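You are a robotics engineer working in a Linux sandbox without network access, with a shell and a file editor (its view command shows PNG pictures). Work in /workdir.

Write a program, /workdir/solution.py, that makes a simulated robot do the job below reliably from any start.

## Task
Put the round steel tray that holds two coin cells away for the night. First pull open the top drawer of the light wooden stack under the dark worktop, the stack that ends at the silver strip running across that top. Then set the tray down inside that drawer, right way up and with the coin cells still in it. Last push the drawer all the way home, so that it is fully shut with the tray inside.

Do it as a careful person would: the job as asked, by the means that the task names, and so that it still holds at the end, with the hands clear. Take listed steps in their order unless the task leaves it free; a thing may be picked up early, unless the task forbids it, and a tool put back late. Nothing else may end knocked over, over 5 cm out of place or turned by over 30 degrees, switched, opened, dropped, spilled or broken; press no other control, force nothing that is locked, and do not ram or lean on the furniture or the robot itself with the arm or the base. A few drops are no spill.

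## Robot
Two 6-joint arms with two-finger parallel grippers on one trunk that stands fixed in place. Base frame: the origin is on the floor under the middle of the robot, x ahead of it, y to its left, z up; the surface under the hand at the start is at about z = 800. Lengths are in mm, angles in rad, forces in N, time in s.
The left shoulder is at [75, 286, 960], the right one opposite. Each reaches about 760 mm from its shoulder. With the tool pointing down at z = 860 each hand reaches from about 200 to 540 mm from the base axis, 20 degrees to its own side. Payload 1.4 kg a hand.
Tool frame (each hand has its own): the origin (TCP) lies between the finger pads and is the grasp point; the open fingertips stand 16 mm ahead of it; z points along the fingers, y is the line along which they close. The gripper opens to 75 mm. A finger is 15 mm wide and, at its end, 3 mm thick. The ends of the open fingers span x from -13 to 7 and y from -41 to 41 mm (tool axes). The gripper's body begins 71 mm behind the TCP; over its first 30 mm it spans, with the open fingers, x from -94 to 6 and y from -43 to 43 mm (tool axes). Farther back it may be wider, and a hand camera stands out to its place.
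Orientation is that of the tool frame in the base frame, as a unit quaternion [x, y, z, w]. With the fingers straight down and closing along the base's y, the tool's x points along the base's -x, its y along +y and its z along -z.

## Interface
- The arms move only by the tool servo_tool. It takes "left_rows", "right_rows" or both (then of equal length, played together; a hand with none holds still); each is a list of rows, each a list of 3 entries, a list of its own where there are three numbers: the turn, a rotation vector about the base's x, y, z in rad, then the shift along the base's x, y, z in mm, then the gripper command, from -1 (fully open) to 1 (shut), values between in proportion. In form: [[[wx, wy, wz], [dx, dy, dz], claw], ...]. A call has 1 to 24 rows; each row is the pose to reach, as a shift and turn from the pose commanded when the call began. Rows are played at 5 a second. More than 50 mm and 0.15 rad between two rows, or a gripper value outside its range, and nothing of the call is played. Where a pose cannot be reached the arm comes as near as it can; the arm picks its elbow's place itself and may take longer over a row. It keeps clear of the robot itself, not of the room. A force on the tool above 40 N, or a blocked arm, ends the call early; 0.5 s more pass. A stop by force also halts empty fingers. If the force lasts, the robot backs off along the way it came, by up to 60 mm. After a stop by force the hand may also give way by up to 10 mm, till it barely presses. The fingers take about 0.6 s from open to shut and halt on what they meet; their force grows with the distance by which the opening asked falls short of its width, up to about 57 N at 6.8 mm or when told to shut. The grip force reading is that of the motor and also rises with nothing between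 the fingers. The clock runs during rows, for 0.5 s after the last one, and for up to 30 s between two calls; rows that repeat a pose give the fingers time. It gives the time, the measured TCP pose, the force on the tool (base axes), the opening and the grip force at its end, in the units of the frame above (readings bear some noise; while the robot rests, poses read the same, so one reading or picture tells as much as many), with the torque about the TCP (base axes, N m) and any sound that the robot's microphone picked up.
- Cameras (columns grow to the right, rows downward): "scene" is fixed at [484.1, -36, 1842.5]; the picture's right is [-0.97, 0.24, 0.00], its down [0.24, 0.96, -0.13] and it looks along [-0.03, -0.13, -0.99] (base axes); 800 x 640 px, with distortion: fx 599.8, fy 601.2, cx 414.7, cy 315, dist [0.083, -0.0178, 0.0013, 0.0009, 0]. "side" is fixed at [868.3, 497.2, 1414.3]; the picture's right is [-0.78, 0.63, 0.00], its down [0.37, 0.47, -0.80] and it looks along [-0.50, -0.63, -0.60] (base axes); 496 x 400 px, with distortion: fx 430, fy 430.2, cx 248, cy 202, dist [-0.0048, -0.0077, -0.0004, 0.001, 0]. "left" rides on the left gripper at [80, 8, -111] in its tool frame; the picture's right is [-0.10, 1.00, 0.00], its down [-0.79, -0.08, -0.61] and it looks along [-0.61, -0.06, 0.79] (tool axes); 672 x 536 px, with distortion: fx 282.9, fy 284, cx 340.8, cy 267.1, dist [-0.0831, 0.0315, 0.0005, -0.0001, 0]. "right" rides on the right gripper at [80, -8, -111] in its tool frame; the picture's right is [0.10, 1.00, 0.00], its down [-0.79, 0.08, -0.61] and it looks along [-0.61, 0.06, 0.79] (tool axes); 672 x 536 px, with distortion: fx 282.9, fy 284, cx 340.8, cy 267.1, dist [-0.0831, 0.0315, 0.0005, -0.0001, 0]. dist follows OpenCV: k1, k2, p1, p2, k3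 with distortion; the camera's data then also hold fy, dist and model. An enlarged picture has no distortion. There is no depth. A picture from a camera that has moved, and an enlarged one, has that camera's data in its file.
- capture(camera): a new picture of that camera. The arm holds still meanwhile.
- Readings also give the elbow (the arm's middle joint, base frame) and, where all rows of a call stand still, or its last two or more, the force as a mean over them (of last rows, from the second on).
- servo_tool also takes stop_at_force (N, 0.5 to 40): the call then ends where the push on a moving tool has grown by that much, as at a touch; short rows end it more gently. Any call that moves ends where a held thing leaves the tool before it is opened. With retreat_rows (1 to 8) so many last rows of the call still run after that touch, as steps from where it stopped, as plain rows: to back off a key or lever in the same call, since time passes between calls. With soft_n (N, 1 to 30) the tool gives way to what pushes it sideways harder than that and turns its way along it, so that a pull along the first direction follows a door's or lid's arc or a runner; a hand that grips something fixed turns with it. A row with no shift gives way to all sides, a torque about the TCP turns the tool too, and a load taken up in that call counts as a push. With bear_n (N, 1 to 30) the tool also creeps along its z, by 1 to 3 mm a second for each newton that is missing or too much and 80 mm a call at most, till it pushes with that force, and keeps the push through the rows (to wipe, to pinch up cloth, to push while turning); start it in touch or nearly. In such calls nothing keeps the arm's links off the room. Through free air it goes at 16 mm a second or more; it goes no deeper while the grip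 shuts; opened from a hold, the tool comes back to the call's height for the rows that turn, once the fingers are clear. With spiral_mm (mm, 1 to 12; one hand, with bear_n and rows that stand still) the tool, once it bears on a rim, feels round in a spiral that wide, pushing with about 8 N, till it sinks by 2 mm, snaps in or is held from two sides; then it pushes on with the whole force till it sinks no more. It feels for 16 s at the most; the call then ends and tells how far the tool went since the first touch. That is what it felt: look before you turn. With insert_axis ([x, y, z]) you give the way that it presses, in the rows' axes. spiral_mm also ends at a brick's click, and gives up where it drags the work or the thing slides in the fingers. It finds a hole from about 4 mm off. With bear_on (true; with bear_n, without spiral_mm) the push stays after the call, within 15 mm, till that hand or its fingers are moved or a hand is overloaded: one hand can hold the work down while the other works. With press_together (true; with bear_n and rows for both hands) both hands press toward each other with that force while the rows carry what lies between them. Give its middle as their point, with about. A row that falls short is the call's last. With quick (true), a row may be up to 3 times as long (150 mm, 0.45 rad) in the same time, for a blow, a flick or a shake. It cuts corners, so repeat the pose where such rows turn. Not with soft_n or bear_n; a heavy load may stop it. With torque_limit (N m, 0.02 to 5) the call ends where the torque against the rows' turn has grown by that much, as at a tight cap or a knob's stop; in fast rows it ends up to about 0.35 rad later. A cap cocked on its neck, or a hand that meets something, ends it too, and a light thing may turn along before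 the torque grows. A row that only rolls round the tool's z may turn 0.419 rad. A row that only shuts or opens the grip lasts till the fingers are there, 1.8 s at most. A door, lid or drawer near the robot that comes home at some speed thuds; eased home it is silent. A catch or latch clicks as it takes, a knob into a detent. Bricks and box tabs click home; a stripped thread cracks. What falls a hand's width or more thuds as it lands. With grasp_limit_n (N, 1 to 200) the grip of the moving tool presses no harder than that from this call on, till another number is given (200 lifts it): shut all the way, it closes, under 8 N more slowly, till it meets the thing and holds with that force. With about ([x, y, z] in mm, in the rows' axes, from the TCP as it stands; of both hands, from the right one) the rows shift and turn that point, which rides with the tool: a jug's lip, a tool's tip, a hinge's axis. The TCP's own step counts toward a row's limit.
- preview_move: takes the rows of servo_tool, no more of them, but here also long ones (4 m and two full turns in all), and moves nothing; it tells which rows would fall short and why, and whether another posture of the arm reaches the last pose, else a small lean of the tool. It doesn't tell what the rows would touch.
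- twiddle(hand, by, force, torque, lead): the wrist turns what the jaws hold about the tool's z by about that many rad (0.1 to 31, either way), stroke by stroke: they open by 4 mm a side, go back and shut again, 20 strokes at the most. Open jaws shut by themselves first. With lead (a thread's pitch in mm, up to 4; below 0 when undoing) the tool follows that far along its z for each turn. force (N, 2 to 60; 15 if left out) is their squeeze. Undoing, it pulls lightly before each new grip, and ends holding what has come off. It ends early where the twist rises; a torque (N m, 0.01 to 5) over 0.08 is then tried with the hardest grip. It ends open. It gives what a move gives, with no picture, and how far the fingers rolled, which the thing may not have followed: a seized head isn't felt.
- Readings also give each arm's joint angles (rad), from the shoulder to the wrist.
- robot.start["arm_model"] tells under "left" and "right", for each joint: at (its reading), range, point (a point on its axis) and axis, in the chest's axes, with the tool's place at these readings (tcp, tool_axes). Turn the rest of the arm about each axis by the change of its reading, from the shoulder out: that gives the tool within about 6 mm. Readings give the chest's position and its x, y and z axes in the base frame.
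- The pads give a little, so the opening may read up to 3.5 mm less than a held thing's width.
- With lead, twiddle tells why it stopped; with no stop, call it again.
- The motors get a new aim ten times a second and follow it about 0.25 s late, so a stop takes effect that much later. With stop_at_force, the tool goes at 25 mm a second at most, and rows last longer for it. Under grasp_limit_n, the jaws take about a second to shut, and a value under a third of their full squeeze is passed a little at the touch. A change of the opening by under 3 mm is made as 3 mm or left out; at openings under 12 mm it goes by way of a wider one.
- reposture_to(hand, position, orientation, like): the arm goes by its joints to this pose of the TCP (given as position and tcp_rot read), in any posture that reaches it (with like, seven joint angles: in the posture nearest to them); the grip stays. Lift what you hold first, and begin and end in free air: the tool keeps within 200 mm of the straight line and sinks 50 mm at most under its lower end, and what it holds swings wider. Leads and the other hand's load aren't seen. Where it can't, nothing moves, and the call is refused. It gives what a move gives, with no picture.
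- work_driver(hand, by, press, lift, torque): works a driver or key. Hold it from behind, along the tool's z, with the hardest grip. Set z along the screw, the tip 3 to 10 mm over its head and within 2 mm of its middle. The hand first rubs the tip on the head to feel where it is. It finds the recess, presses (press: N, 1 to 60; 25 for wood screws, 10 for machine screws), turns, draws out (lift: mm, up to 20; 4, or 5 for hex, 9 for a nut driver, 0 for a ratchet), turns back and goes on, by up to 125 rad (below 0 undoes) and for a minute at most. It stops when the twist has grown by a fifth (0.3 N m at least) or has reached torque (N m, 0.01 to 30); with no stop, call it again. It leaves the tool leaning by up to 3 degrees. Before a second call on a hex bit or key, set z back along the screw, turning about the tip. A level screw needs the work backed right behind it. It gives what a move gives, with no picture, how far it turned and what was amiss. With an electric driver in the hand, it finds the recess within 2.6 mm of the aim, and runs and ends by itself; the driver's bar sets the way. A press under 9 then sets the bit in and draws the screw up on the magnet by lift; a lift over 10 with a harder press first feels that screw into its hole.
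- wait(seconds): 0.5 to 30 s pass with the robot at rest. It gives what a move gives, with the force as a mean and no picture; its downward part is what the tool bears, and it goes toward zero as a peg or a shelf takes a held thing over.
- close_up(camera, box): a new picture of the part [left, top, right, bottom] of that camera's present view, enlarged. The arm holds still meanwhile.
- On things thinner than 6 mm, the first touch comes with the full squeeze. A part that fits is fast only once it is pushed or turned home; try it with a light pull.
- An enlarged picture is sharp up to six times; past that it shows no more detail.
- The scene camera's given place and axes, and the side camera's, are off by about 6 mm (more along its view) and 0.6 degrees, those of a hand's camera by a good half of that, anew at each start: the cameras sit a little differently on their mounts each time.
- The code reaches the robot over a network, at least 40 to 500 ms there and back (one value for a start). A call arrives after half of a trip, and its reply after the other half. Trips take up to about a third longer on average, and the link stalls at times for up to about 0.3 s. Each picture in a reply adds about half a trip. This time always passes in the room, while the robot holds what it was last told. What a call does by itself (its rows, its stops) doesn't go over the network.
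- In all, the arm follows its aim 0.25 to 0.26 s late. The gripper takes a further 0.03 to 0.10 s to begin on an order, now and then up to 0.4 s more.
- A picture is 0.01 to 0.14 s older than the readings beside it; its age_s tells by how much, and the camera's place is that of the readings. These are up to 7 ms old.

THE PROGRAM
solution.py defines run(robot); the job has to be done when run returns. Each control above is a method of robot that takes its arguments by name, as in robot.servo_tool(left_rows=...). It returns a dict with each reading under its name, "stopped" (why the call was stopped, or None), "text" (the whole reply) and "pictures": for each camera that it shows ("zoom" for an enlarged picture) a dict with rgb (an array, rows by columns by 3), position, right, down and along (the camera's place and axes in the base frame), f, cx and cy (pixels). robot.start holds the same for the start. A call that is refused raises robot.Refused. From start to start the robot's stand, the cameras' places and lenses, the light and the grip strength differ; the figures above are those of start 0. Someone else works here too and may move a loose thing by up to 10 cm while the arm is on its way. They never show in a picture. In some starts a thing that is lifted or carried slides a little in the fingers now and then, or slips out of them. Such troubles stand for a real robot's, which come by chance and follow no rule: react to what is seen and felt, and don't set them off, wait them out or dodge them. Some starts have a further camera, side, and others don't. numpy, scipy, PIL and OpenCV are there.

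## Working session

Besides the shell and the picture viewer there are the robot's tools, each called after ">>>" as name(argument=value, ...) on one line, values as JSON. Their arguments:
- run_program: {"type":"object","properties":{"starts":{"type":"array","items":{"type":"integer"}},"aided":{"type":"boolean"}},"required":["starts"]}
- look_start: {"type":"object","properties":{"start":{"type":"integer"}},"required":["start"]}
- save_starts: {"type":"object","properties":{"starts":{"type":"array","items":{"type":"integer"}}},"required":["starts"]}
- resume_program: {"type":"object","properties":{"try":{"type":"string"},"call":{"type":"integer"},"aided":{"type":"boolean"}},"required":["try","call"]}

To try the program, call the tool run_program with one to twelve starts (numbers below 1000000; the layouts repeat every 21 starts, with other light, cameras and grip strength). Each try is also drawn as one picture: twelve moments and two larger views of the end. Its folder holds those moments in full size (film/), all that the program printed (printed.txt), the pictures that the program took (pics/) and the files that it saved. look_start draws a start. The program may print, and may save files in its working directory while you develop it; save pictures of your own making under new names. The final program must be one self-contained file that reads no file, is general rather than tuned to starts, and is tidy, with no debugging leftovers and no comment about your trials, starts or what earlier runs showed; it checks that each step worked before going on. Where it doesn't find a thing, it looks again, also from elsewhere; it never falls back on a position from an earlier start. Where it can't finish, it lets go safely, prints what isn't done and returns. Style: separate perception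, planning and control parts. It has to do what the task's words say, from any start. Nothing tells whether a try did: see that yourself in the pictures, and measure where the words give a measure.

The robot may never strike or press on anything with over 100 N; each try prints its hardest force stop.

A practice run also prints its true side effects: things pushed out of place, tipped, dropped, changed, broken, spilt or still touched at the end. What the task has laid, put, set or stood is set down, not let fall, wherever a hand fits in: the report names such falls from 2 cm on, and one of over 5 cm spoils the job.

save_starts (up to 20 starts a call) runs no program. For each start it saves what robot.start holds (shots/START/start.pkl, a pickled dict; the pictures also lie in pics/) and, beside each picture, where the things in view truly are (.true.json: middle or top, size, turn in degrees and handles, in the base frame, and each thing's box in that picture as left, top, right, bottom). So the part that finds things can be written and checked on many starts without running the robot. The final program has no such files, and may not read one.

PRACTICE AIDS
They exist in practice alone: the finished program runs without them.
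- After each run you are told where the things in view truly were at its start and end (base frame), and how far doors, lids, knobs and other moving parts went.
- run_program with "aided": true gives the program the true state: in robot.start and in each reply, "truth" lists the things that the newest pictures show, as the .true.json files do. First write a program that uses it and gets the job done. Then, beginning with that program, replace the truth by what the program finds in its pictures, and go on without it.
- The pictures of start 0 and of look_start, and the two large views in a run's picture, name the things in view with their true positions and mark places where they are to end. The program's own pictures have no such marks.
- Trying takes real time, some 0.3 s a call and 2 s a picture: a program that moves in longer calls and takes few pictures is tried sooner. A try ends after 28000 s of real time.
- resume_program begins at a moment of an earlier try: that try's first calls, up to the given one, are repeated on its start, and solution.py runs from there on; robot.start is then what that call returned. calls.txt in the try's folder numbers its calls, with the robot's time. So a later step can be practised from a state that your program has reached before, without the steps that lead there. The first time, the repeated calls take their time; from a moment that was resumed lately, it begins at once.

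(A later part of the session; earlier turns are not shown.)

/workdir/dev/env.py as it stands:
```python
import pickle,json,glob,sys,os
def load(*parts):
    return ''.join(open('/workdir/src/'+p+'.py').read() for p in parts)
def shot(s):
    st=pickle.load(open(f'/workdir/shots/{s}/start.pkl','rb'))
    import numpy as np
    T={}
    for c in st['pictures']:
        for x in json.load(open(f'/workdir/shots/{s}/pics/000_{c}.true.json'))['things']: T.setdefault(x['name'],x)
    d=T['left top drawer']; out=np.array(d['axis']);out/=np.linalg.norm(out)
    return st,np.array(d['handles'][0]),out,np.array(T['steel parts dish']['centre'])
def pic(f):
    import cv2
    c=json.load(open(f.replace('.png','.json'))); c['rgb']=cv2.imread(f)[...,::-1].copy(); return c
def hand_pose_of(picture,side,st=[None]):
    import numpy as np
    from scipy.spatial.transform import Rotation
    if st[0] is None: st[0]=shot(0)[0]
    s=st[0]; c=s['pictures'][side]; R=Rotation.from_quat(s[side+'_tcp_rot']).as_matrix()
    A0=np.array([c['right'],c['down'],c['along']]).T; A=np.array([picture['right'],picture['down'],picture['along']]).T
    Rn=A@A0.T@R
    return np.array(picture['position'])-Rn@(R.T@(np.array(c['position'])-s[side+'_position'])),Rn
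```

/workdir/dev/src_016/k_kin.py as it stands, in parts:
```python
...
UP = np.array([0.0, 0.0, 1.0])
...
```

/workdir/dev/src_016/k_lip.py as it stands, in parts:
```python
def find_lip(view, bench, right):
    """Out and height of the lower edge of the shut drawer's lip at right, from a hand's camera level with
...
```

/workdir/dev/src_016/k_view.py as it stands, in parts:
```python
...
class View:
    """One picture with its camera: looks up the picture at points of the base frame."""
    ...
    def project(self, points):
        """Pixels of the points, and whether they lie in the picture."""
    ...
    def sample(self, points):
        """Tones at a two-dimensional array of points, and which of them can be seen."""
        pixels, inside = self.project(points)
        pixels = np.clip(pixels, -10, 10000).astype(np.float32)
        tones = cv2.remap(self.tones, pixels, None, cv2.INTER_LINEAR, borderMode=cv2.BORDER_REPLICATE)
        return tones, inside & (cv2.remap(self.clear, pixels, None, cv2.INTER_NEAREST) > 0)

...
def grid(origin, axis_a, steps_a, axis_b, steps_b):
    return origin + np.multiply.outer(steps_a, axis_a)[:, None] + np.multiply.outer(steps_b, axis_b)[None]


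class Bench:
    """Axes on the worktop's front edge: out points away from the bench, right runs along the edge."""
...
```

```bash
cd /workdir; sed -n 1,95p runs/021_start0/log.txt | cut -c1-200
```

```text
    # Spot(side='left', right=-150, way=-1) 14.0 130
sight    12.3 aim [  53.6 -148.   707.4] at [  54.5 -149.9  709.6] F [3.4 1.1 4. ] gap 74.9 q3 1.46 op 0 [0.0] []  
    # lip ((-15.985282675151357), (725.3897242823956))
sight    15.4 aim [  29.  -147.7  680.2] at [  30.1 -150.2  683.3] F [4.2 1.6 1.8] gap 74.9 q3 1.12 op 0 [0.0] []  
    # lip ((29.138012553919854), (729.1088076512623))
sight    17.9 aim [  26.9 -155.3  699.3] at [  30.5 -150.6  688.4] F [ 0.3  0.3 -3. ] gap 74.9 q3 1.33 op 0 [0.0] []  
    # lip ((-28.23962627622652), (727.8382652422933))
       feel 3 behind 2.5 res 27.6 drift 0.0
    ! left 24.0 stopped in row 1 (left hand): the force on the tool passed its limit at 40 N (the readings | []
       feel 6 behind 6.4 res 3.5 drift 0.4
face     24.0 aim [   2.  -154.3  738.3] at [   2.  -154.3  738.3] F [3.5 0.  1.3] gap 74.9 q3 1.01 op 0 [-0.0] [] stopped in row 1 (left hand): the force on the tool passed its limit at 40 N (the rea
clamp    33.1 aim [   1.  -154.3  725.8] at [  -1.2 -157.8  729.6] F [2.8 0.2 3. ] gap 49.3 q3 1.00 op 0 [-0.0] []  
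draw     36.1 aim [  -4.2 -154.3  725.8] at [ -12.  -160.5  729.8] F [-12.9  -2.7  -1.4] gap 49.3 q3 1.03 op 0 [0.1] []  
draw     38.2 aim [   7.8 -154.3  725.8] at [  -4.5 -160.7  730.3] F [-24.1  -5.6  -4.4] gap 49.3 q3 1.11 op 0 [5.9] []  
draw     40.2 aim [  11.8 -154.3  725.8] at [  16.3 -158.5  710.4] F [2.3 2.2 0.5] gap 25.0 q3 1.19 op 0 [8.6] []  
eased    45.6 aim [  49.9 -158.5  702. ] at [  50.1 -156.1  689.1] F [-5.3 -2.3 -6.1] gap 74.9 q3 1.34 op 14 [8.6] []  
in       51.8 aim [   4.1 -146.6  716.4] at [   2.3 -150.7  720.2] F [9.3 3.  6.9] gap 39.7 q3 1.12 op 14 [8.6] []  
pinch    53.5 aim [   2.5 -146.9  727.3] at [   0.3 -150.9  730.3] F [2.9 1.8 3.4] gap 0.0 q3 1.11 op 14 [8.6] []  
let go   57.5 aim [  25.2 -150.6  732.4] at [  24.6 -149.5  717.3] F [-4.5 -1.6 -5. ] gap 43.5 q3 1.26 op 14 [7.7] []  
sight    59.4 aim [  75.7 -147.3  659.4] at [  70.4 -149.2  663.4] F [-0.9  1.1  1.2] gap 74.6 q3 1.40 op 14 [7.7] []  
    # lip ((38.861789144360614), (722.4109430484816))
sight    62.5 aim [  43.1 -150.6  693.5] at [  43.  -150.2  684.9] F [-2.7 -0.9 -2.1] gap 74.6 q3 1.46 op 14 [7.7] []  
    # lip ((-40.01541158825778), (726.4404454914496))
sight    65.6 aim [  49.4 -146.2  681.1] at [  44.3 -150.7  685.7] F [ 0.1 -0.4  2.4] gap 74.6 q3 1.13 op 14 [7.7] []  
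    # lip None
       feel 3 behind 0.1 res 10.6 drift 0.0
    ! left 71.3  | ['heard: thud']
       feel 6 behind 1.1 res 14.1 drift 0.7
       feel 9 behind 3.2 res 23.0 drift 1.0
face     72.2 aim [   4.1 -148.3  724.6] at [   6.6 -153.1  726.5] F [23.   7.  10.5] gap 74.2 q3 0.94 op 14 [-0.0] []  
clamp    80.9 aim [   5.6 -153.1  724.4] at [   6.1 -157.2  729.2] F [9.5 1.6 4.9] gap 49.6 q3 0.89 op 14 [-0.0] []  
draw     83.9 aim [   7.5 -153.1  724.4] at [   2.8 -160.   729.4] F [-9.8 -3.9 -1.4] gap 49.6 q3 0.92 op 14 [-0.0] []  
draw     86.0 aim [  19.5 -153.1  724.4] at [   8.1 -159.7  730.4] F [-26.4  -6.5  -6.8] gap 49.9 q3 1.02 op 14 [3.4] []  
draw     87.3 aim [  23.5 -153.1  724.4] at [  11.5 -159.7  730.3] F [-25.3  -6.6  -7.5] gap 49.9 q3 1.05 op 14 [6.4] []  
draw     88.6 aim [  27.5 -153.1  724.4] at [  14.8 -159.8  729.7] F [-24.   -4.9  -5.6] gap 49.9 q3 1.08 op 14 [9.2] []  
draw     89.9 aim [  31.5 -153.1  724.4] at [  18.1 -159.5  729.8] F [-22.9  -4.7  -5.3] gap 49.9 q3 1.11 op 14 [12.3] []  
eased    96.2 aim [  52.6 -158.1  720.9] at [  51.9 -155.5  707.6] F [-5.9 -2.1 -5.1] gap 74.9 q3 1.26 op 14 [12.1] []  
in      102.3 aim [   3.7 -146.4  712.2] at [  12.3 -150.5  712.9] F [24.2  3.5  6.5] gap 40.0 q3 0.91 op 14 [12.1] []  
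pinch   105.0 aim [   2.2 -146.7  723.1] at [   8.  -151.2  729. ] F [17.9  3.4  5. ] gap 17.6 q3 0.90 op 14 [9.6] []  
    ! left 106.9 stopped in row 6 (left hand): the force on the tool passed its limit at 45 N (the readings | []
pull    106.9 aim [  14.5 -153.5  729.5] at [  14.5 -153.5  729.5] F [3.2 1.2 1.8] gap 18.2 q3 1.06 op 22 [10.4] [] stopped in row 6 (left hand): the force on the tool passed its limit at 45 N (the re
    ! left 110.7 stopped in row 3 (left hand): the force on the tool passed its limit at 43 N (the readings | []
let go  110.7 aim [  17.7 -153.1  717.7] at [  17.7 -153.1  717.7] F [4.7 0.9 1.8] gap 44.2 q3 1.05 op 22 [10.5] [] stopped in row 3 (left hand): the force on the tool passed its limit at 43 N (the re
    ! left 111.7 stopped in row 2 (left hand): the force on the tool passed its limit at 56 N (the readings | []
sight   111.7 aim [  31.4 -150.3  675.1] at [  31.4 -150.3  675.1] F [6.8 4.  3.6] gap 74.9 q3 1.09 op 22 [10.8] [] stopped in row 2 (left hand): the force on the tool passed its limit at 56 N (the re
    # lip ((10.96405798865771), (732.2514161061745))
    ! left 114.0 stopped in row 2 (left hand): the force on the tool passed its limit at 47 N (the readings | []
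sight   114.0 aim [  42.1 -151.   675.9] at [  42.1 -151.   675.9] F [-10.7  -4.8  -7.1] gap 74.6 q3 1.09 op 22 [10.8] [] stopped in row 2 (left hand): the force on the tool passed its limit at 47 N (
    # lip ((21.75958296832845), (732.8599826034574))
    ! left 115.5 stopped in row 2 (left hand): the force on the tool passed its limit at 44 N (the readings | []
sight   115.5 aim [  42.2 -150.8  675.8] at [  42.2 -150.8  675.8] F [-0.9 -1.2 -1.3] gap 74.6 q3 1.09 op 22 [10.8] [] stopped in row 2 (left hand): the force on the tool passed its limit at 44 N (the
    # lip ((21.965111819091394), (732.3681362669043))
    ! left 117.0 stopped in row 3 (left hand): the force on the tool passed its limit at 47 N (the readings | []
    ! left 118.5 stopped in row 4 (left hand): the force on the tool passed its limit at 40 N (the readings | []
       feel 3 behind 2.6 res 9.8 drift 0.0
       feel 6 behind 4.7 res 23.0 drift 0.5
       feel 9 behind 5.8 res 24.7 drift 1.6
       feel 12 behind 7.9 res 24.9 drift 1.8
    ! left 123.0 stopped in row 1 (left hand): the force on the tool passed its limit at 40 N (the readings | []
       feel 15 behind 10.9 res 1.4 drift 2.2
face    123.0 aim [  33.2 -149.4  674. ] at [  33.2 -149.4  674. ] F [1.4 2.  2. ] gap 74.6 q3 1.00 op 22 [10.7] [] stopped in row 1 (left hand): the force on the tool passed its limit at 40 N (the re
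clamp   130.8 aim [  32.2 -149.4  730.4] at [  30.1 -152.   715.2] F [-13.9  -2.8  -0.5] gap 18.6 q3 1.09 op 22 [10.8] []  
    ! left 134.8 stopped in row 3 (left hand): the force on the tool passed its limit at 52 N (the readings | []
eased   134.8 aim [  41.3 -150.3  687.5] at [  41.3 -150.3  687.5] F [4.2 2.  2.2] gap 74.9 q3 1.11 op 22 [11.2] [] stopped in row 3 (left hand): the force on the tool passed its limit at 52 N (the re
    ! left 135.8 stopped in row 2 (left hand): the force on the tool passed its limit at 49 N (the readings | []
sight   135.8 aim [  45.  -149.7  675.8] at [  45.  -149.7  675.8] F [-1.8 -0.6 -1. ] gap 74.9 q3 1.12 op 22 [11.2] [] stopped in row 2 (left hand): the force on the tool passed its limit at 49 N (the
    # lip ((22.46417789015709), (732.1705013464323))
    ! left 137.5 stopped in row 2 (left hand): the force on the tool passed its limit at 45 N (the readings | []
sight   137.5 aim [  43.1 -150.1  676. ] at [  43.1 -150.1  676. ] F [-3.9 -1.5 -2.1] gap 74.9 q3 1.12 op 22 [11.2] [] stopped in row 2 (left hand): the force on the tool passed its limit at 45 N (the
    # lip ((35.87464574666057), (732.6211029183485))
    ! left 138.9 stopped in row 2 (left hand): the force on the tool passed its limit at 46 N (the readings | []
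sight   138.9 aim [  29.6 -149.8  675. ] at [  29.6 -149.8  675. ] F [3.6 3.9 1.7] gap 74.9 q3 1.13 op 22 [11.3] [] stopped in row 2 (left hand): the force on the tool passed its limit at 46 N (the re
    # lip ((7.568872041232175), (731.7959076160281))
    ! left 140.4 stopped in row 3 (left hand): the force on the tool passed its limit at 43 N (the readings | []
    ! left 141.8 stopped in row 4 (left hand): the force on the tool passed its limit at 40 N (the readings | []
       feel 3 behind 2.7 res 8.8 drift 0.0
       feel 6 behind 5.2 res 16.6 drift 1.5
       feel 9 behind 7.6 res 23.0 drift 1.9
       feel 12 behind 9.2 res 27.6 drift 2.3
face    145.3 aim [  26.2 -148.2  678.3] at [  35.4 -148.9  673.2] F [27.6  8.8  9. ] gap 74.9 q3 1.03 op 22 [11.2] []  
clamp   153.2 aim [  34.4 -148.9  729.8] at [  36.5 -151.3  714.6] F [-4.6 -1.4 -0.1] gap 19.2 q3 1.15 op 22 [17.7] []  
eased   157.4 aim [  69.4 -148.9  720.8] at [  71.4 -146.   708.2] F [-4.4 -1.6 -3.5] gap 74.9 q3 1.35 op 22 [17.7] []  
sight   158.5 aim [  76.7 -150.   666.8] at [  77.3 -148.5  665.9] F [6.2 3.3 7.3] gap 74.9 q3 1.26 op 22 [17.7] []  
    # lip ((49.67400801355511), (728.5051894021508))
sight   161.6 aim [  49.5 -153.1  697.1] at [  50.1 -150.3  693.1] F [-0.4  0.3  0.4] gap 74.9 q3 1.36 op 22 [17.7] []  
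    # lip ((-5.709439519185137), (726.6458503162219))
sight   164.6 aim [  50.2 -148.1  684. ] at [  51.9 -147.9  682.8] F [-1.2 -0.6 -2.7] gap 74.9 q3 1.16 op 22 [17.7] []  
    # lip None
       feel 3 behind 0.4 res 9.5 drift 0.0
       feel 6 behind 0.2 res 10.9 drift 0.3
       feel 9 behind 1.2 res 15.7 drift 0.3
       feel 12 behind 2.3 res 20.0 drift 0.4
       feel 15 behind 4.6 res 24.7 drift 0.6
face    173.8 aim [   2.3 -149.8  727.1] at [   9.8 -154.   727.2] F [24.7  5.8  9.8] gap 74.6 q3 0.93 op 22 [-0.0] []  
clamp   182.7 aim [   8.8 -154.   724.6] at [  10.2 -159.7  729.4] F [ 1.7 -1.8  0.9] gap 49.9 q3 0.90 op 22 [-0.0] []  
```

```bash
cd /workdir; sed -n 1,48p runs/021_start1/log.txt | cut -c1-170; echo ......; grep -A70 prepush runs/021_start2/log.txt | cut -c1-170 | awk 'NR<16 || /home|push/'
```

```text
    # Spot(side='right', right=150, way=1) 8.0 130
sight    11.2 aim [ 53.7 148.9 705.8] at [ 54.  150.  709.9] F [ 4.3 -1.6  4. ] gap 75.0 q3 1.46 op 0 [0.0] []  
    # lip ((11.55028125737433), (774.505327388022))
sight    14.2 aim [ 25.8 150.9 745.3] at [ 29.2 150.5 736.7] F [-0.1  1.2 -1.9] gap 75.0 q3 1.47 op 0 [0.0] []  
    # lip ((-4.16501534472756), (774.6253883194001))
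       feel 3 behind 2.4 res 14.5 drift 0.0
       feel 6 behind 4.8 res 15.5 drift 1.9
       feel 9 behind 7.6 res 22.0 drift 2.2
       feel 12 behind 10.3 res 20.4 drift 2.7
face     20.9 aim [-14.5 147.8 772.3] at [  0.5 152.3 775.9] F [20.4 -6.2  9.5] gap 74.8 q3 1.32 op 0 [-0.0] []  
clamp    27.5 aim [ -0.5 152.3 772.6] at [  4.2 155.4 780.6] F [ 5.7 -0.9  2.8] gap 29.6 q3 1.35 op 0 [-0.0] []  
eased    31.3 aim [ 34.5 152.3 763.6] at [ 35.8 148.4 750.6] F [-6.3  4.5 -7.8] gap 75.0 q3 1.50 op 0 [-0.0] []  
sight    33.1 aim [ 59.1 149.6 701.3] at [ 55.4 149.5 709.1] F [-1.7  0.9  0.8] gap 75.0 q3 1.50 op 0 [-0.0] []  
    # lip ((6.128984816234075), (774.6499040957584))
sight    35.3 aim [ 22.6 153.1 746.8] at [ 29.7 150.7 735.1] F [ 1.8 -0.4 -2.4] gap 75.0 q3 1.47 op 0 [-0.0] []  
    # lip ((-6.029875221568099), (775.1881066980659))
sight    37.9 aim [ 29.  148.5 731.4] at [ 31.4 149.1 732.6] F [ 1.8 -0.1  1.9] gap 75.0 q3 1.45 op 0 [-0.0] []  
    # lip ((1.1053600362149372), (774.2155875863916))
       feel 3 behind 2.6 res 13.5 drift 0.0
       feel 6 behind 5.2 res 14.3 drift 1.4
       feel 9 behind 7.5 res 17.6 drift 2.2
       feel 12 behind 10.1 res 19.9 drift 3.5
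face     44.8 aim [-14.4 148.2 770.4] at [ -0.7 153.8 774.4] F [19.9 -6.   8.8] gap 75.0 q3 1.32 op 0 [-0.0] []  
clamp    51.7 aim [ -1.7 153.8 772.2] at [  2.9 158.6 780.4] F [4.3 1.5 1.2] gap 29.6 q3 1.34 op 0 [-0.0] []  
eased    55.8 aim [ 33.3 153.8 763.2] at [ 35.5 150.8 749.5] F [-3.7  2.8 -4.4] gap 75.0 q3 1.50 op 0 [-0.0] []  
sight    58.2 aim [ 55.3 152.4 759.9] at [ 54.9 150.5 756.4] F [-1.7  1.1 -1.7] gap 75.0 q3 1.62 op 0 [-0.0] []  
    # lip ((0.13942527755239717), (774.9615243023932))
sight    61.0 aim [ 28.6 148.5 732.2] at [ 30.3 148.3 732.3] F [ 3.2 -1.2  1.5] gap 75.0 q3 1.45 op 0 [-0.0] []  
    # lip ((0.4946641000784355), (774.6046457375766))
       feel 3 behind 2.6 res 14.0 drift 0.0
       feel 6 behind 5.2 res 14.1 drift 1.1
       feel 9 behind 7.6 res 16.7 drift 2.0
       feel 12 behind 10.0 res 11.8 drift 2.8
face     68.6 aim [-14.9 147.9 772.3] at [ -1.4 153.3 776.5] F [11.8  0.2  4.6] gap 74.8 q3 1.32 op 0 [-0.0] []  
clamp    75.5 aim [ -2.4 153.3 772.6] at [  2.5 158.8 780.5] F [ 8.4 -2.5  4.3] gap 29.6 q3 1.34 op 0 [-0.0] []  
eased    79.5 aim [ 32.6 153.3 763.6] at [ 34.2 150.2 750.3] F [-5.3  3.5 -4.9] gap 75.0 q3 1.50 op 0 [-0.0] []  
sight    81.9 aim [ 54.5 153.8 743.7] at [ 54.6 151.1 738. ] F [-2.7  0.9 -3.4] gap 75.0 q3 1.58 op 0 [-0.0] []  
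    # lip ((-0.7835647435032989), (775.5377114069944))
sight    84.9 aim [ 29.3 147.7 731.3] at [ 31.2 148.8 726.9] F [-2.4  2.6 -2.8] gap 75.0 q3 1.44 op 0 [-0.0] []  
    # lip ((1.0481686976280131), (775.1623659588049))
       feel 3 behind 2.3 res 10.4 drift 0.0
       feel 6 behind 4.8 res 14.6 drift 1.9
       feel 9 behind 7.4 res 20.1 drift 2.5
       feel 12 behind 10.2 res 17.9 drift 3.0
face     91.7 aim [-14.4 148.5 772.6] at [ -1.2 153.7 777.4] F [17.9 -5.8  7.7] gap 74.8 q3 1.33 op 0 [-0.0] []  
clamp    98.1 aim [ -2.2 153.7 773.2] at [  2.1 158.5 780.7] F [2.3 1.9 1.3] gap 29.8 q3 1.35 op 0 [-0.0] []  
eased   102.2 aim [ 32.8 153.7 764.2] at [ 35.7 150.5 752.1] F [-4.2  3.8 -5.4] gap 75.0 q3 1.51 op 0 [-0.0] []  
sight   104.0 aim [ 58.2 149.7 703.8] at [ 54.9 149.4 710.7] F [ 0.8 -1.5  4.3] gap 75.0 q3 1.51 op 0 [-0.0] []  
......
prepush 181.3 aim [ 349.5 -149.7  698.6] at [ 350.5 -149.9  700.7] F [ 2.5 -1.3  2.4] gap 0.0 q3 2.45 op 340 [343.6] []  
push    186.4 aim [  20. -150.  701.] at [ 215.1 -148.9  695.6] F [5.9 0.8 1.3] gap 0.0 q3 2.16 op 340 [227.3] []  
       feel 3 behind 1.1 res 5.3 drift 0.0
       feel 6 behind 0.6 res 5.2 drift 0.3
       feel 9 behind 1.3 res 5.4 drift 0.1
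       feel 12 behind 0.5 res 5.5 drift 0.3
       feel 15 behind 1.3 res 5.8 drift 0.2
       feel 18 behind 1.2 res 5.9 drift 0.1
       feel 21 behind 0.9 res 5.4 drift 0.2
       feel 24 behind 1.5 res 5.4 drift 0.4
       feel 27 behind 1.5 res 6.9 drift 0.2
       feel 30 behind 1.0 res 5.3 drift 0.3
       feel 33 behind 1.1 res 5.3 drift 0.4
       feel 36 behind 1.4 res 5.6 drift 0.3
       feel 39 behind 0.8 res 6.8 drift 0.1
home    213.7 aim [ -58.  -152.1  699.7] at [ 137.9 -148.3  695.8] F [6.5 1.4 5.1] gap 0.0 q3 1.91 op 340 [150.9] []  
push    216.4 aim [  20. -150.  701.] at [ 208.3 -149.4  693.9] F [-1.9  0.1 -2.8] gap 0.0 q3 2.14 op 340 [150.9] []  
home    243.7 aim [ -58.  -145.3  688.3] at [ 133.3 -149.4  693.4] F [ 5.8 -0.   4.7] gap 0.0 q3 1.89 op 340 [146.4] []  
push    246.3 aim [  20. -150.  701.] at [ 209.5 -149.   693.6] F [-1.2  0.2 -3.1] gap 0.0 q3 2.15 op 340 [146.4] []  
```

```bash
cd /workdir; ls runs/021_start0/pics | grep left.png | head -8; grep -n -A6 " 181.3 s" runs/021_start2/calls.txt; cat > dev/t_lip2.py <<'EOF'
import sys; sys.path.insert(0,'/workdir/dev')
from env import *
DBG=[]
exec(load('head','k_const','k_kin','k_view','k_lip'))
ims=[]
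run,s=sys.argv[1],int(sys.argv[2])
st,Hd,out,dish=shot(s); b=Bench(Hd+(2-12)*out,out); side='right' if out[1]<0 else 'left'; right=150 if side=='right' else -150
for f in sorted(glob.glob(f'/workdir/runs/{run}_start{s}/pics/*_{side}.png'))[1:7]:
    P=pic(f); v=View(P,hand_pose_of(P,side),75)
    H,Rr=np.arange(680,880,0.5),right+np.arange(-150,151,1.0)
    px,_=v.project(grid(b.origin,UP,H,b.right,Rr)); im=cv2.remap(np.ascontiguousarray(P['rgb'][...,::-1]),px.astype(np.float32),None,cv2.INTER_LINEAR)
    im=(255*(im/255.)**0.6).astype(np.uint8)
    tones,seen=v.sample(grid(b.origin,UP,H,b.right,Rr)); im[~seen]//=3
    n=len(DBG); r=find_lip(v,b,right); print(f[-12:],r,DBG[n:])
    ims.append(im[::-1])
cv2.imwrite('/workdir/pics/m.png',np.hstack(ims))
EOF
python3 dev/t_lip2.py 021 0
```

```text
000_left.png
009_left.png
013_left.png
017_left.png
050_left.png
055_left.png
059_left.png
098_left.png
111:111 181.3 s servo_tool
112-112 182.9 s servo_tool
113-113 186.4 s servo_tool
114-114 187.4 s servo_tool
115-115 188.6 s servo_tool
116-116 189.6 s servo_tool
117-117 190.6 s servo_tool
009_left.png (np.float64(-3.566685027159967), np.float64(725.5546532748282)) [(array([1.73210886e-02, 7.28759839e+02]), 91, np.int64(88))]
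013_left.png (np.float64(25.167987081508617), np.float64(729.2700719746132)) [(array([1.77106742e-02, 7.32271989e+02]), 75, np.int64(92))]
017_left.png (np.float64(-4.561192102013116), np.float64(727.9303164899958)) [(array([1.80187561e-02, 7.30840266e+02]), 67, np.int64(90))]
050_left.png (np.float64(48.980548083660345), np.float64(722.5757401274863)) [(array([1.96462261e-02, 7.30417149e+02]), 81, np.int64(90))]
055_left.png (np.float64(-6.831530702274542), np.float64(726.5753243190625)) [(array([1.79871821e-02, 7.29474716e+02]), 74, np.int64(89))]
059_left.png (np.float64(25.750324507230275), np.float64(730.3873811226938)) [(array([1.68846270e-02, 7.32782101e+02]), 67, np.int64(90))]
```

View /workdir/pics/m.png

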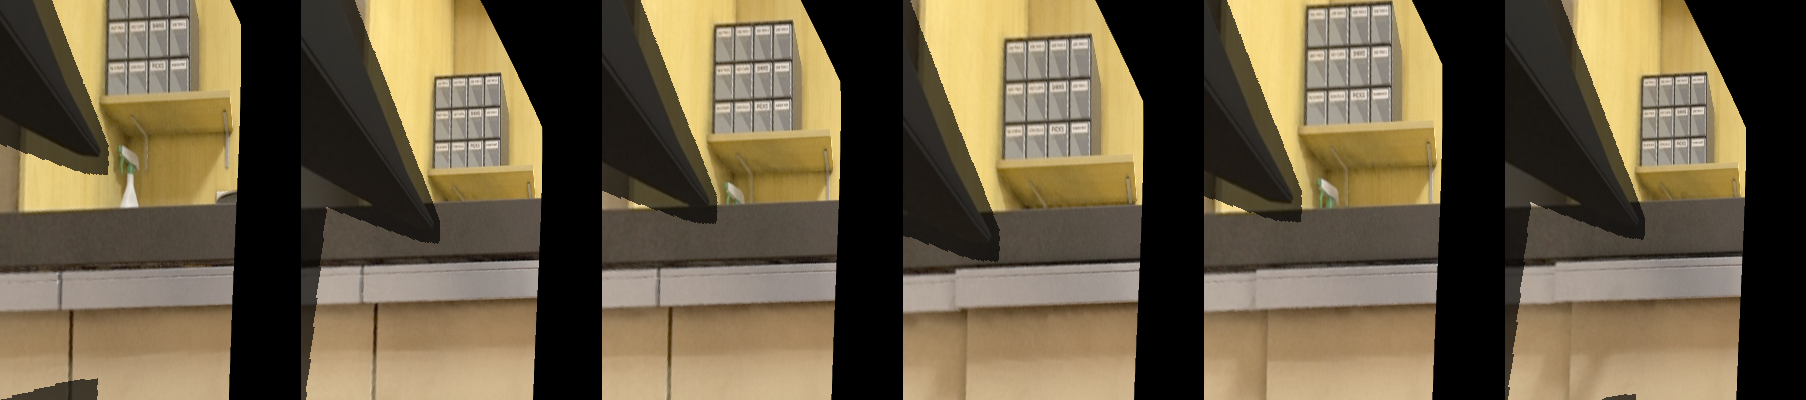

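```bash
cd /workdir; ls; ls src dev runs | head -150; wc -l src/*.py dev/dbg.py
```

```text
dev
pics
runs
shots
solution.py
src
start0
dev:
build.sh
dbg.py
e1.py
env.py
hookopt.py
ik0.py
kin0.py
lib0.py
meas.py
mont.py
p1.py
p2.py
p3.py
p4.py
p5.py
p6.py
p7.py
p8.py
p9.py
reg.py
sol_016.py
src_016
t_lip.py
t_lip2.py
t_plan.py
x1.py
x2.py

runs:
003_start4
004_start1
005_start9
006_start9
007_start4
008_start4
009_start4
010_start4
011_start4
012_start4
013_start4
014_start4
015_start0
015_start1
015_start2
016_start0
016_start1
016_start2
017_start0
018_start0
019_start0
020_start0
020_start1
020_start10
020_start11
020_start2
020_start3
020_start4
020_start5
020_start6
020_start7
020_start8
020_start9
021_start0
021_start1
021_start2
021_start3
021_start4
021_start5

src:
head.py
k_arm.py
k_const.py
k_job.py
k_kin.py
k_lip.py
k_plan.py
k_tray.py
k_view.py
    8 src/head.py
  114 src/k_arm.py
   12 src/k_const.py
  310 src/k_job.py
  110 src/k_kin.py
   24 src/k_lip.py
  127 src/k_plan.py
   94 src/k_tray.py
  155 src/k_view.py
   26 dev/dbg.py
  980 total
```

```bash
cd /workdir; cat src/head.py src/k_const.py src/k_kin.py
```

```text
from collections import namedtuple
from itertools import product

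import cv2
import numpy as np
from scipy.ndimage import uniform_filter1d
from scipy.optimize import least_squares
from scipy.spatial.transform import Rotation
# The bench and the tray (mm); left and right as for someone who faces the bench.
WORKTOP_Z, WORKTOP_UNDERSIDE_Z, WORKTOP_DEPTH = 800.0, 769.0, 300.0
STRIP_FROM_MIDDLE = 190.0  # from the drawer's middle to the left side of the strip
LIP_Z, LIP_HEIGHT, LIP_OVERHANG = 749.0, 18.0, 14.4  # the pull along the top of the drawer's front
LIP_SPAN = WORKTOP_Z - LIP_Z
INNER_HALF_WIDTH, FRONT_THICKNESS, FLOOR_Z = 183.0, 45.0, 590.0
WIDE_OPEN = 340.0
TRAY_RADIUS, TRAY_FOOT_RADIUS, TRAY_HEIGHT = 54.5, 43.0, 30.0
TRAY_FLARE = 22.0  # of its wall, in degrees
TRAY_WEIGHT = 3.3  # N


# ---------------------------------------------------------------- kinematics

UP = np.array([0.0, 0.0, 1.0])
SIGN = {"left": 1, "right": -1}
JOINT_RANGE = np.array([[-2.58, 3.02], [-1.536, 2.059], [0.035, 3.054],
                        [-1.536, 1.536], [0.035, 3.107], [-2.059, 2.059]])
UPPER_ARM, FOREARM, FOREARM_BEND = 264.0, np.hypot(245, 60), np.arctan2(60, 245)
WRIST_LINK, SHOULDER_OFFSET = 74.0, 20.0
WRIST_IN_TOOL = np.array([-44.0, 0.0, -166.3])
JOINT_STIFFNESS = np.array([80.0, 80.0, 80.0, 10.0, 10.0, 10.0])  # N m / rad
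TIP_AHEAD, FULL_GAP = 16.0, 75.0


def unit(v):
    v = np.asarray(v, float)
    return v / np.linalg.norm(v)


def flat(v):
    return np.array([v[0], v[1], 0.0])


def turned(v, degrees):
    """v turned about the vertical."""
    return Rotation.from_euler("z", degrees, degrees=True).apply(v)


def arm_base(side):
    return np.array([60.0, 300.0 * SIGN[side], 960.0])


def tool_axes(heading, tilt, roll=0.0):
    """Fingers tilted from straight down toward heading, then rolled about themselves (degrees)."""
    h, t = unit(flat(heading)), np.radians(tilt)
    z = h * np.sin(t) - UP * np.cos(t)
    x = -h * np.cos(t) - UP * np.sin(t)
    return np.column_stack([x, np.cross(z, x), z]) @ Rotation.from_euler("z", roll, degrees=True).as_matrix()


def joints_for(side, p, R):
    """The six joint angles (elbow up) for a tool pose, or None if it lies too far."""
    s = SIGN[side]
    wrist = p + R @ WRIST_IN_TOOL - arm_base(side)
    ahead = unit(flat(wrist))
    z = R[:, 2]
    lean = np.arctan2(z @ ahead, z[2])
    if lean < -1:
        lean += 2 * np.pi
    r = wrist @ ahead - SHOULDER_OFFSET - WRIST_LINK * np.sin(lean)
    h = wrist[2] - WRIST_LINK * np.cos(lean)
    cos_elbow = (r * r + h * h - UPPER_ARM ** 2 - FOREARM ** 2) / (2 * UPPER_ARM * FOREARM)
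    if abs(cos_elbow) > 1:
        return None
    elbow = np.arccos(cos_elbow)
    q2 = np.arctan2(r, h) - np.arctan2(FOREARM * np.sin(elbow), UPPER_ARM + FOREARM * cos_elbow)
    q3 = elbow + FOREARM_BEND
    x0 = ahead * np.cos(lean) - UP * np.sin(lean)
    return np.array([-s * np.arctan2(ahead[1], ahead[0]), q2, q3, lean - q2 - q3,
                     np.arccos(np.clip(-s * (z @ np.cross(UP, ahead)), -1, 1)),
                     -s * np.arctan2(np.cross(x0, R[:, 0]) @ z, x0 @ R[:, 0])])


def arm_chain(side, q):
    """Tool position and axes, and each joint's point and axis, at the joint angles q."""
    s = SIGN[side]
    rest_points = np.array([[60, 300 * s, 919], [80, 300 * s, 960], [80, 300 * s, 1224],
                            [20, 300 * s, 1469], [20, 300 * s, 1543], [20, 300 * s, 1543]], float)
    rest_axes = np.array([[0, 0, -s], [0, 1, 0], [0, 1, 0], [0, 1, 0], [-s, 0, 0], [0, 1, 0]], float)
    R, t, points, axes = np.eye(3), np.zeros(3), [], []
    for point, axis, angle in zip(rest_points, rest_axes, q):
        points.append(R @ point + t)
        axes.append(R @ axis)
        step = Rotation.from_rotvec(axis * angle).as_matrix()
        t = R @ (point - step @ point) + t
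        R = R @ step
    tool = R @ np.array([[1, 0, 0], [0, 0, -s], [0, s, 0]], float)
    return points[5] - tool @ WRIST_IN_TOOL, tool, np.array(points), np.array(axes)


def joint_room(q):
    """How far (rad) the joints are from their stops and the elbow from being stretched."""
    if q is None:
        return -1.0
    return min(np.minimum(q - JOINT_RANGE[:, 0], JOINT_RANGE[:, 1] - q).min(), q[2] - FOREARM_BEND - 0.3)


def pose_room(side, p, R):
    return joint_room(joints_for(side, p, R))


def preloaded(side, p, R, at, force):
    """Joint angles to aim at so that the soft arm rests at (p, R) while it exerts force at a point."""
    q = joints_for(side, p, R)
    if q is None:
        return None
    _, _, points, axes = arm_chain(side, q)
    torque = np.einsum("ij,ij->i", axes, np.cross(at - points, force)) / 1000
    return q + torque / JOINT_STIFFNESS


def blend(start, end, t):
    """The pose a fraction t of the straight way from start to end."""
    turn = Rotation.from_matrix(end[1] @ start[1].T).as_rotvec()
    return start[0] + t * (end[0] - start[0]), Rotation.from_rotvec(t * turn).as_matrix() @ start[1]


def pose_distance(a, b):
    return np.linalg.norm(b[0] - a[0]), Rotation.from_matrix(b[1] @ a[1].T).magnitude()
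```

```bash
cd /workdir; cat src/k_view.py src/k_lip.py
```

```text
# ---------------------------------------------------------------- perception

class View:
    """One picture with its camera: looks up the picture at points of the base frame."""

    def __init__(self, picture, hand_pose=None, gap=FULL_GAP):
        self.position = np.array(picture["position"], float)
        self.axes = np.array([picture["right"], picture["down"], picture["along"]], float)
        self.focal = np.array([picture["f"], picture.get("fy", picture["f"])], float)
        self.centre = np.array([picture["cx"], picture["cy"]], float)
        self.dist = np.array(picture.get("dist", np.zeros(5)), float)
        rgb = np.asarray(picture["rgb"], np.float32)[..., :3]
        self.size = np.array(rgb.shape[1::-1])
        red, green, blue = np.log(cv2.GaussianBlur(rgb, (0, 0), 0.7) + 8).transpose(2, 0, 1)
        self.tones = np.dstack([(red + 2 * green + blue) / 4, red - green, green - blue])  # light, red, yellow
        self.clear = np.ones(rgb.shape[:2], np.uint8)
        if hand_pose is not None:
            self._hide_gripper(*hand_pose, gap)

    def _hide_gripper(self, p, R, gap):
        parts = [[(x, y, z) for x in (-94, 8) for y in (-54, 54) for z in (-52, -85)]]
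        for s in (-1, 1):
            parts.append([(x, s * (gap / 2 + y), 17) for x in (-6, 8) for y in (-2, 5)] +
                         [(x, s * (gap / 2 + y), -54) for x in (-94, 8) for y in (-2, 28)])
        for corners in parts:
            pixels = self.project(p + np.array(corners, float) @ R.T)[0]
            cv2.fillConvexPoly(self.clear, cv2.convexHull(pixels.astype(np.int32)), 0)
        self.clear[int(0.78 * self.size[1]):] = 0
        self.clear = cv2.erode(self.clear, np.ones((7, 7), np.uint8))

    def project(self, points):
        """Pixels of the points, and whether they lie in the picture."""
        c = (np.asarray(points, float) - self.position) @ self.axes.T
        x, y = np.moveaxis(c[..., :2] / np.maximum(c[..., 2:], 1.0), -1, 0)
        k1, k2, p1, p2, k3 = self.dist
        r2 = np.minimum(x * x + y * y, 4.0)
        gain = 1 + r2 * (k1 + r2 * (k2 + r2 * k3))
        pixels = np.stack([x * gain + 2 * p1 * x * y + p2 * (r2 + 2 * x * x),
                           y * gain + 2 * p2 * x * y + p1 * (r2 + 2 * y * y)], -1) * self.focal + self.centre
        return pixels, (c[..., 2] > 1) & (r2 < 4) & ((pixels > 1) & (pixels < self.size - 2)).all(-1)

    def sample(self, points):
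        """Tones at a two-dimensional array of points, and which of them can be seen."""
        pixels, inside = self.project(points)
        pixels = np.clip(pixels, -10, 10000).astype(np.float32)
        tones = cv2.remap(self.tones, pixels, None, cv2.INTER_LINEAR, borderMode=cv2.BORDER_REPLICATE)
        return tones, inside & (cv2.remap(self.clear, pixels, None, cv2.INTER_NEAREST) > 0)

    def looks_dark(self, tones):
        """Dark and without much colour, as the worktop is."""
        limit = np.percentile(self.tones[::4, ::4, 0], 95) - 0.55
        return (tones[..., 0] < limit) & (tones[..., 1] < 0.22) & (np.abs(tones[..., 2] - 0.18) < 0.22)


def grid(origin, axis_a, steps_a, axis_b, steps_b):
    return origin + np.multiply.outer(steps_a, axis_a)[:, None] + np.multiply.outer(steps_b, axis_b)[None]


class Bench:
    """Axes on the worktop's front edge: out points away from the bench, right runs along the edge."""

    def __init__(self, origin, out):
        self.origin, self.out = flat(origin), unit(flat(out))
        self.right = np.cross(UP, self.out)

    def at(self, out, right, z):
        return self.origin + out * self.out + right * self.right + z * UP

    def locate(self, p):
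        return np.array([(p - self.origin) @ self.out, (p - self.origin) @ self.right, p[2]])

    def plane(self, outs, rights, z):
        return grid(self.at(0, 0, z), self.out, outs, self.right, rights)


def find_dark_band(view):
    """The dark worktop as a band of known depth in front of the robot; a rough Bench or None."""
    points = grid(WORKTOP_Z * UP, np.array([1.0, 0, 0]), np.arange(240, 1300, 8.0),
                  np.array([0, 1.0, 0]), np.arange(-900, 900, 8.0))
    tones, seen = view.sample(points)
    votes, points = np.where(view.looks_dark(tones), 1.0, -1.0)[seen], points[seen]
    cell, flank = 5.0, np.full(12, -2.0)
    pattern = np.concatenate([flank, np.ones(int(WORKTOP_DEPTH / cell)), flank])
    best_score, best = 600, None
    for angle in np.arange(-100, 101, 1.5):
        inward = turned([1.0, 0, 0], angle)
        bins = np.clip(points @ inward / cell, 0, 299).astype(int)
        scores = np.correlate(np.bincount(bins, votes, 300)[20:220], pattern)
        if scores.max() > best_score:
            best_score = scores.max()
            best = Bench(inward * cell * (20 + len(flank) + scores.argmax()), -inward)
    return best


def find_edge(view):
    """The worktop's front edge as a Bench whose origin lies anywhere on it, or None."""
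    bench = find_dark_band(view)
    if bench is None:
        return None
    rights = np.arange(-1100, 1100, 5.0)
    for reach in (45, 16):
        tones, seen = view.sample(bench.plane(np.arange(-250, -50, 5.0), rights, WORKTOP_Z))
        dark = seen & view.looks_dark(tones)
        if dark.sum() < 300:
            return None
        outs = np.arange(-reach - 10, reach + 11, 1.0)
        across, seen = view.sample(bench.plane(outs, rights, WORKTOP_Z))
        across = across - np.median(tones[dark], axis=0)
        unlike = np.clip(across[..., 0] + 2 * across[..., 1], 0.1, 0.6)
        step = cv2.filter2D(unlike, -1, np.repeat([-0.1, 0, 0.1], [10, 1, 10])[:, None])[10:-10]
        good = seen.all(0) & (step.max(0) > 0.2)
        line = fit_line(rights[good], outs[10:-10][step.argmax(0)][good], 2.5)
        if line is None:
            return None
        slope, offset = line
        bench = Bench(bench.at(offset, 0, 0), bench.out - slope * bench.right)
    # From in front, the worktop's dark face shows too, so that the line found is its lower edge.
    camera_out, _, camera_z = bench.locate(view.position)
    shift = max(camera_out, 0) * (WORKTOP_Z - WORKTOP_UNDERSIDE_Z) / (camera_z - WORKTOP_Z)
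    return Bench(bench.at(-shift, 0, 0), bench.out)


def fit_line(x, y, tolerance):
    """Slope and offset of the line that most points lie on, or None if there are too few."""
    if len(x) < 40:
        return None
    best = np.zeros(len(x), bool)
    for i, j in np.random.default_rng(0).integers(len(x), size=(200, 2)):
        if abs(x[i] - x[j]) > 40 * tolerance:
            near = np.abs(y - y[i] - (x - x[i]) * (y[j] - y[i]) / (x[j] - x[i])) < tolerance
            best = near if near.sum() > best.sum() else best
    return np.polyfit(x[best], y[best], 1) if best.sum() >= 40 else None


def find_strip(view, bench):
    """The point where the left side of the silver strip meets the front edge, or None."""
    outs, rights = np.arange(-285, -10, 4.0), np.arange(-1100, 1100, 2.0)
    tones, seen = view.sample(bench.plane(outs, rights, WORKTOP_Z))
    dark = seen & view.looks_dark(tones)
    if not dark.any():
        return None
    relative = tones - np.median(tones[dark], axis=0)
    silver = seen & (relative[..., 0] > 0.5) & (relative[..., 1] < 0.12) & (relative[..., 2] < 0.2)
    dark_before = cv2.filter2D(dark.astype(np.float32), -1, np.full((1, 20), 1 / 20), anchor=(19, 0))
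    silver_after = cv2.filter2D(silver.astype(np.float32), -1, np.full((1, 12), 1 / 12), anchor=(0, 0))
    border = (dark_before > 0.8) & (silver_after > 0.7)
    best_length, best = 130, None
    for slant in np.arange(-0.15, 0.151, 0.015):
        length = 4 * sum(np.roll(row, -int(round(slant * out / 2))).astype(int) for row, out in zip(border, outs))
        length = np.convolve(length, [0.25, 0.5, 0.25], "same") * (1 - abs(slant))
        if length.max() > best_length:
            best_length, best = length.max(), bench.at(0, rights[length.argmax()], WORKTOP_Z)
    return best



def find_lip(view, bench, right):
    """Out and height of the lower edge of the shut drawer's lip at right, from a hand's camera level with
    it, or None. The top edge of the worktop lies a known way above it, which gives the distance."""
    heights, rights = np.arange(680, 880, 0.5), np.arange(-200, 201, 1.5)
    tones, seen = view.sample(grid(bench.origin, UP, heights, bench.right, rights))
    kernel = np.repeat([-1 / 6, 0, 1 / 6], [6, 1, 6])[:, None]
    seen = cv2.erode(seen.astype(np.uint8), np.ones_like(kernel, np.uint8)) > 0
    lighter = cv2.filter2D(tones[..., 0], -1, kernel) * seen
    greyer = -cv2.filter2D(tones[..., 1] + tones[..., 2], -1, kernel) * seen * (heights < 800)[:, None]
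    good = greyer.max(0) > 0.15  # wood below, metal above
    line = fit_line(rights[good], heights[greyer.argmax(0)][good], 1.0)
    if line is None:
        return None
    above = heights[:, None] - np.polyval(line, rights)
    lighter *= (above > 0.7 * LIP_SPAN) & (above < 1.4 * LIP_SPAN)  # the dark face below, the room above
    spans = above[lighter.argmax(0), np.arange(len(rights))][lighter.max(0) > 0.5]
    if len(spans) < 20:
        return None
    scale = LIP_SPAN / np.percentile(spans, 40)
    camera_out, camera_right, camera_z = bench.locate(view.position)
    z = np.polyval(line, camera_right + (right - camera_right) / scale)
    DBG.append((line,len(spans),good.sum()))
    return camera_out * (1 - scale), camera_z + (z - camera_z) * scale
```

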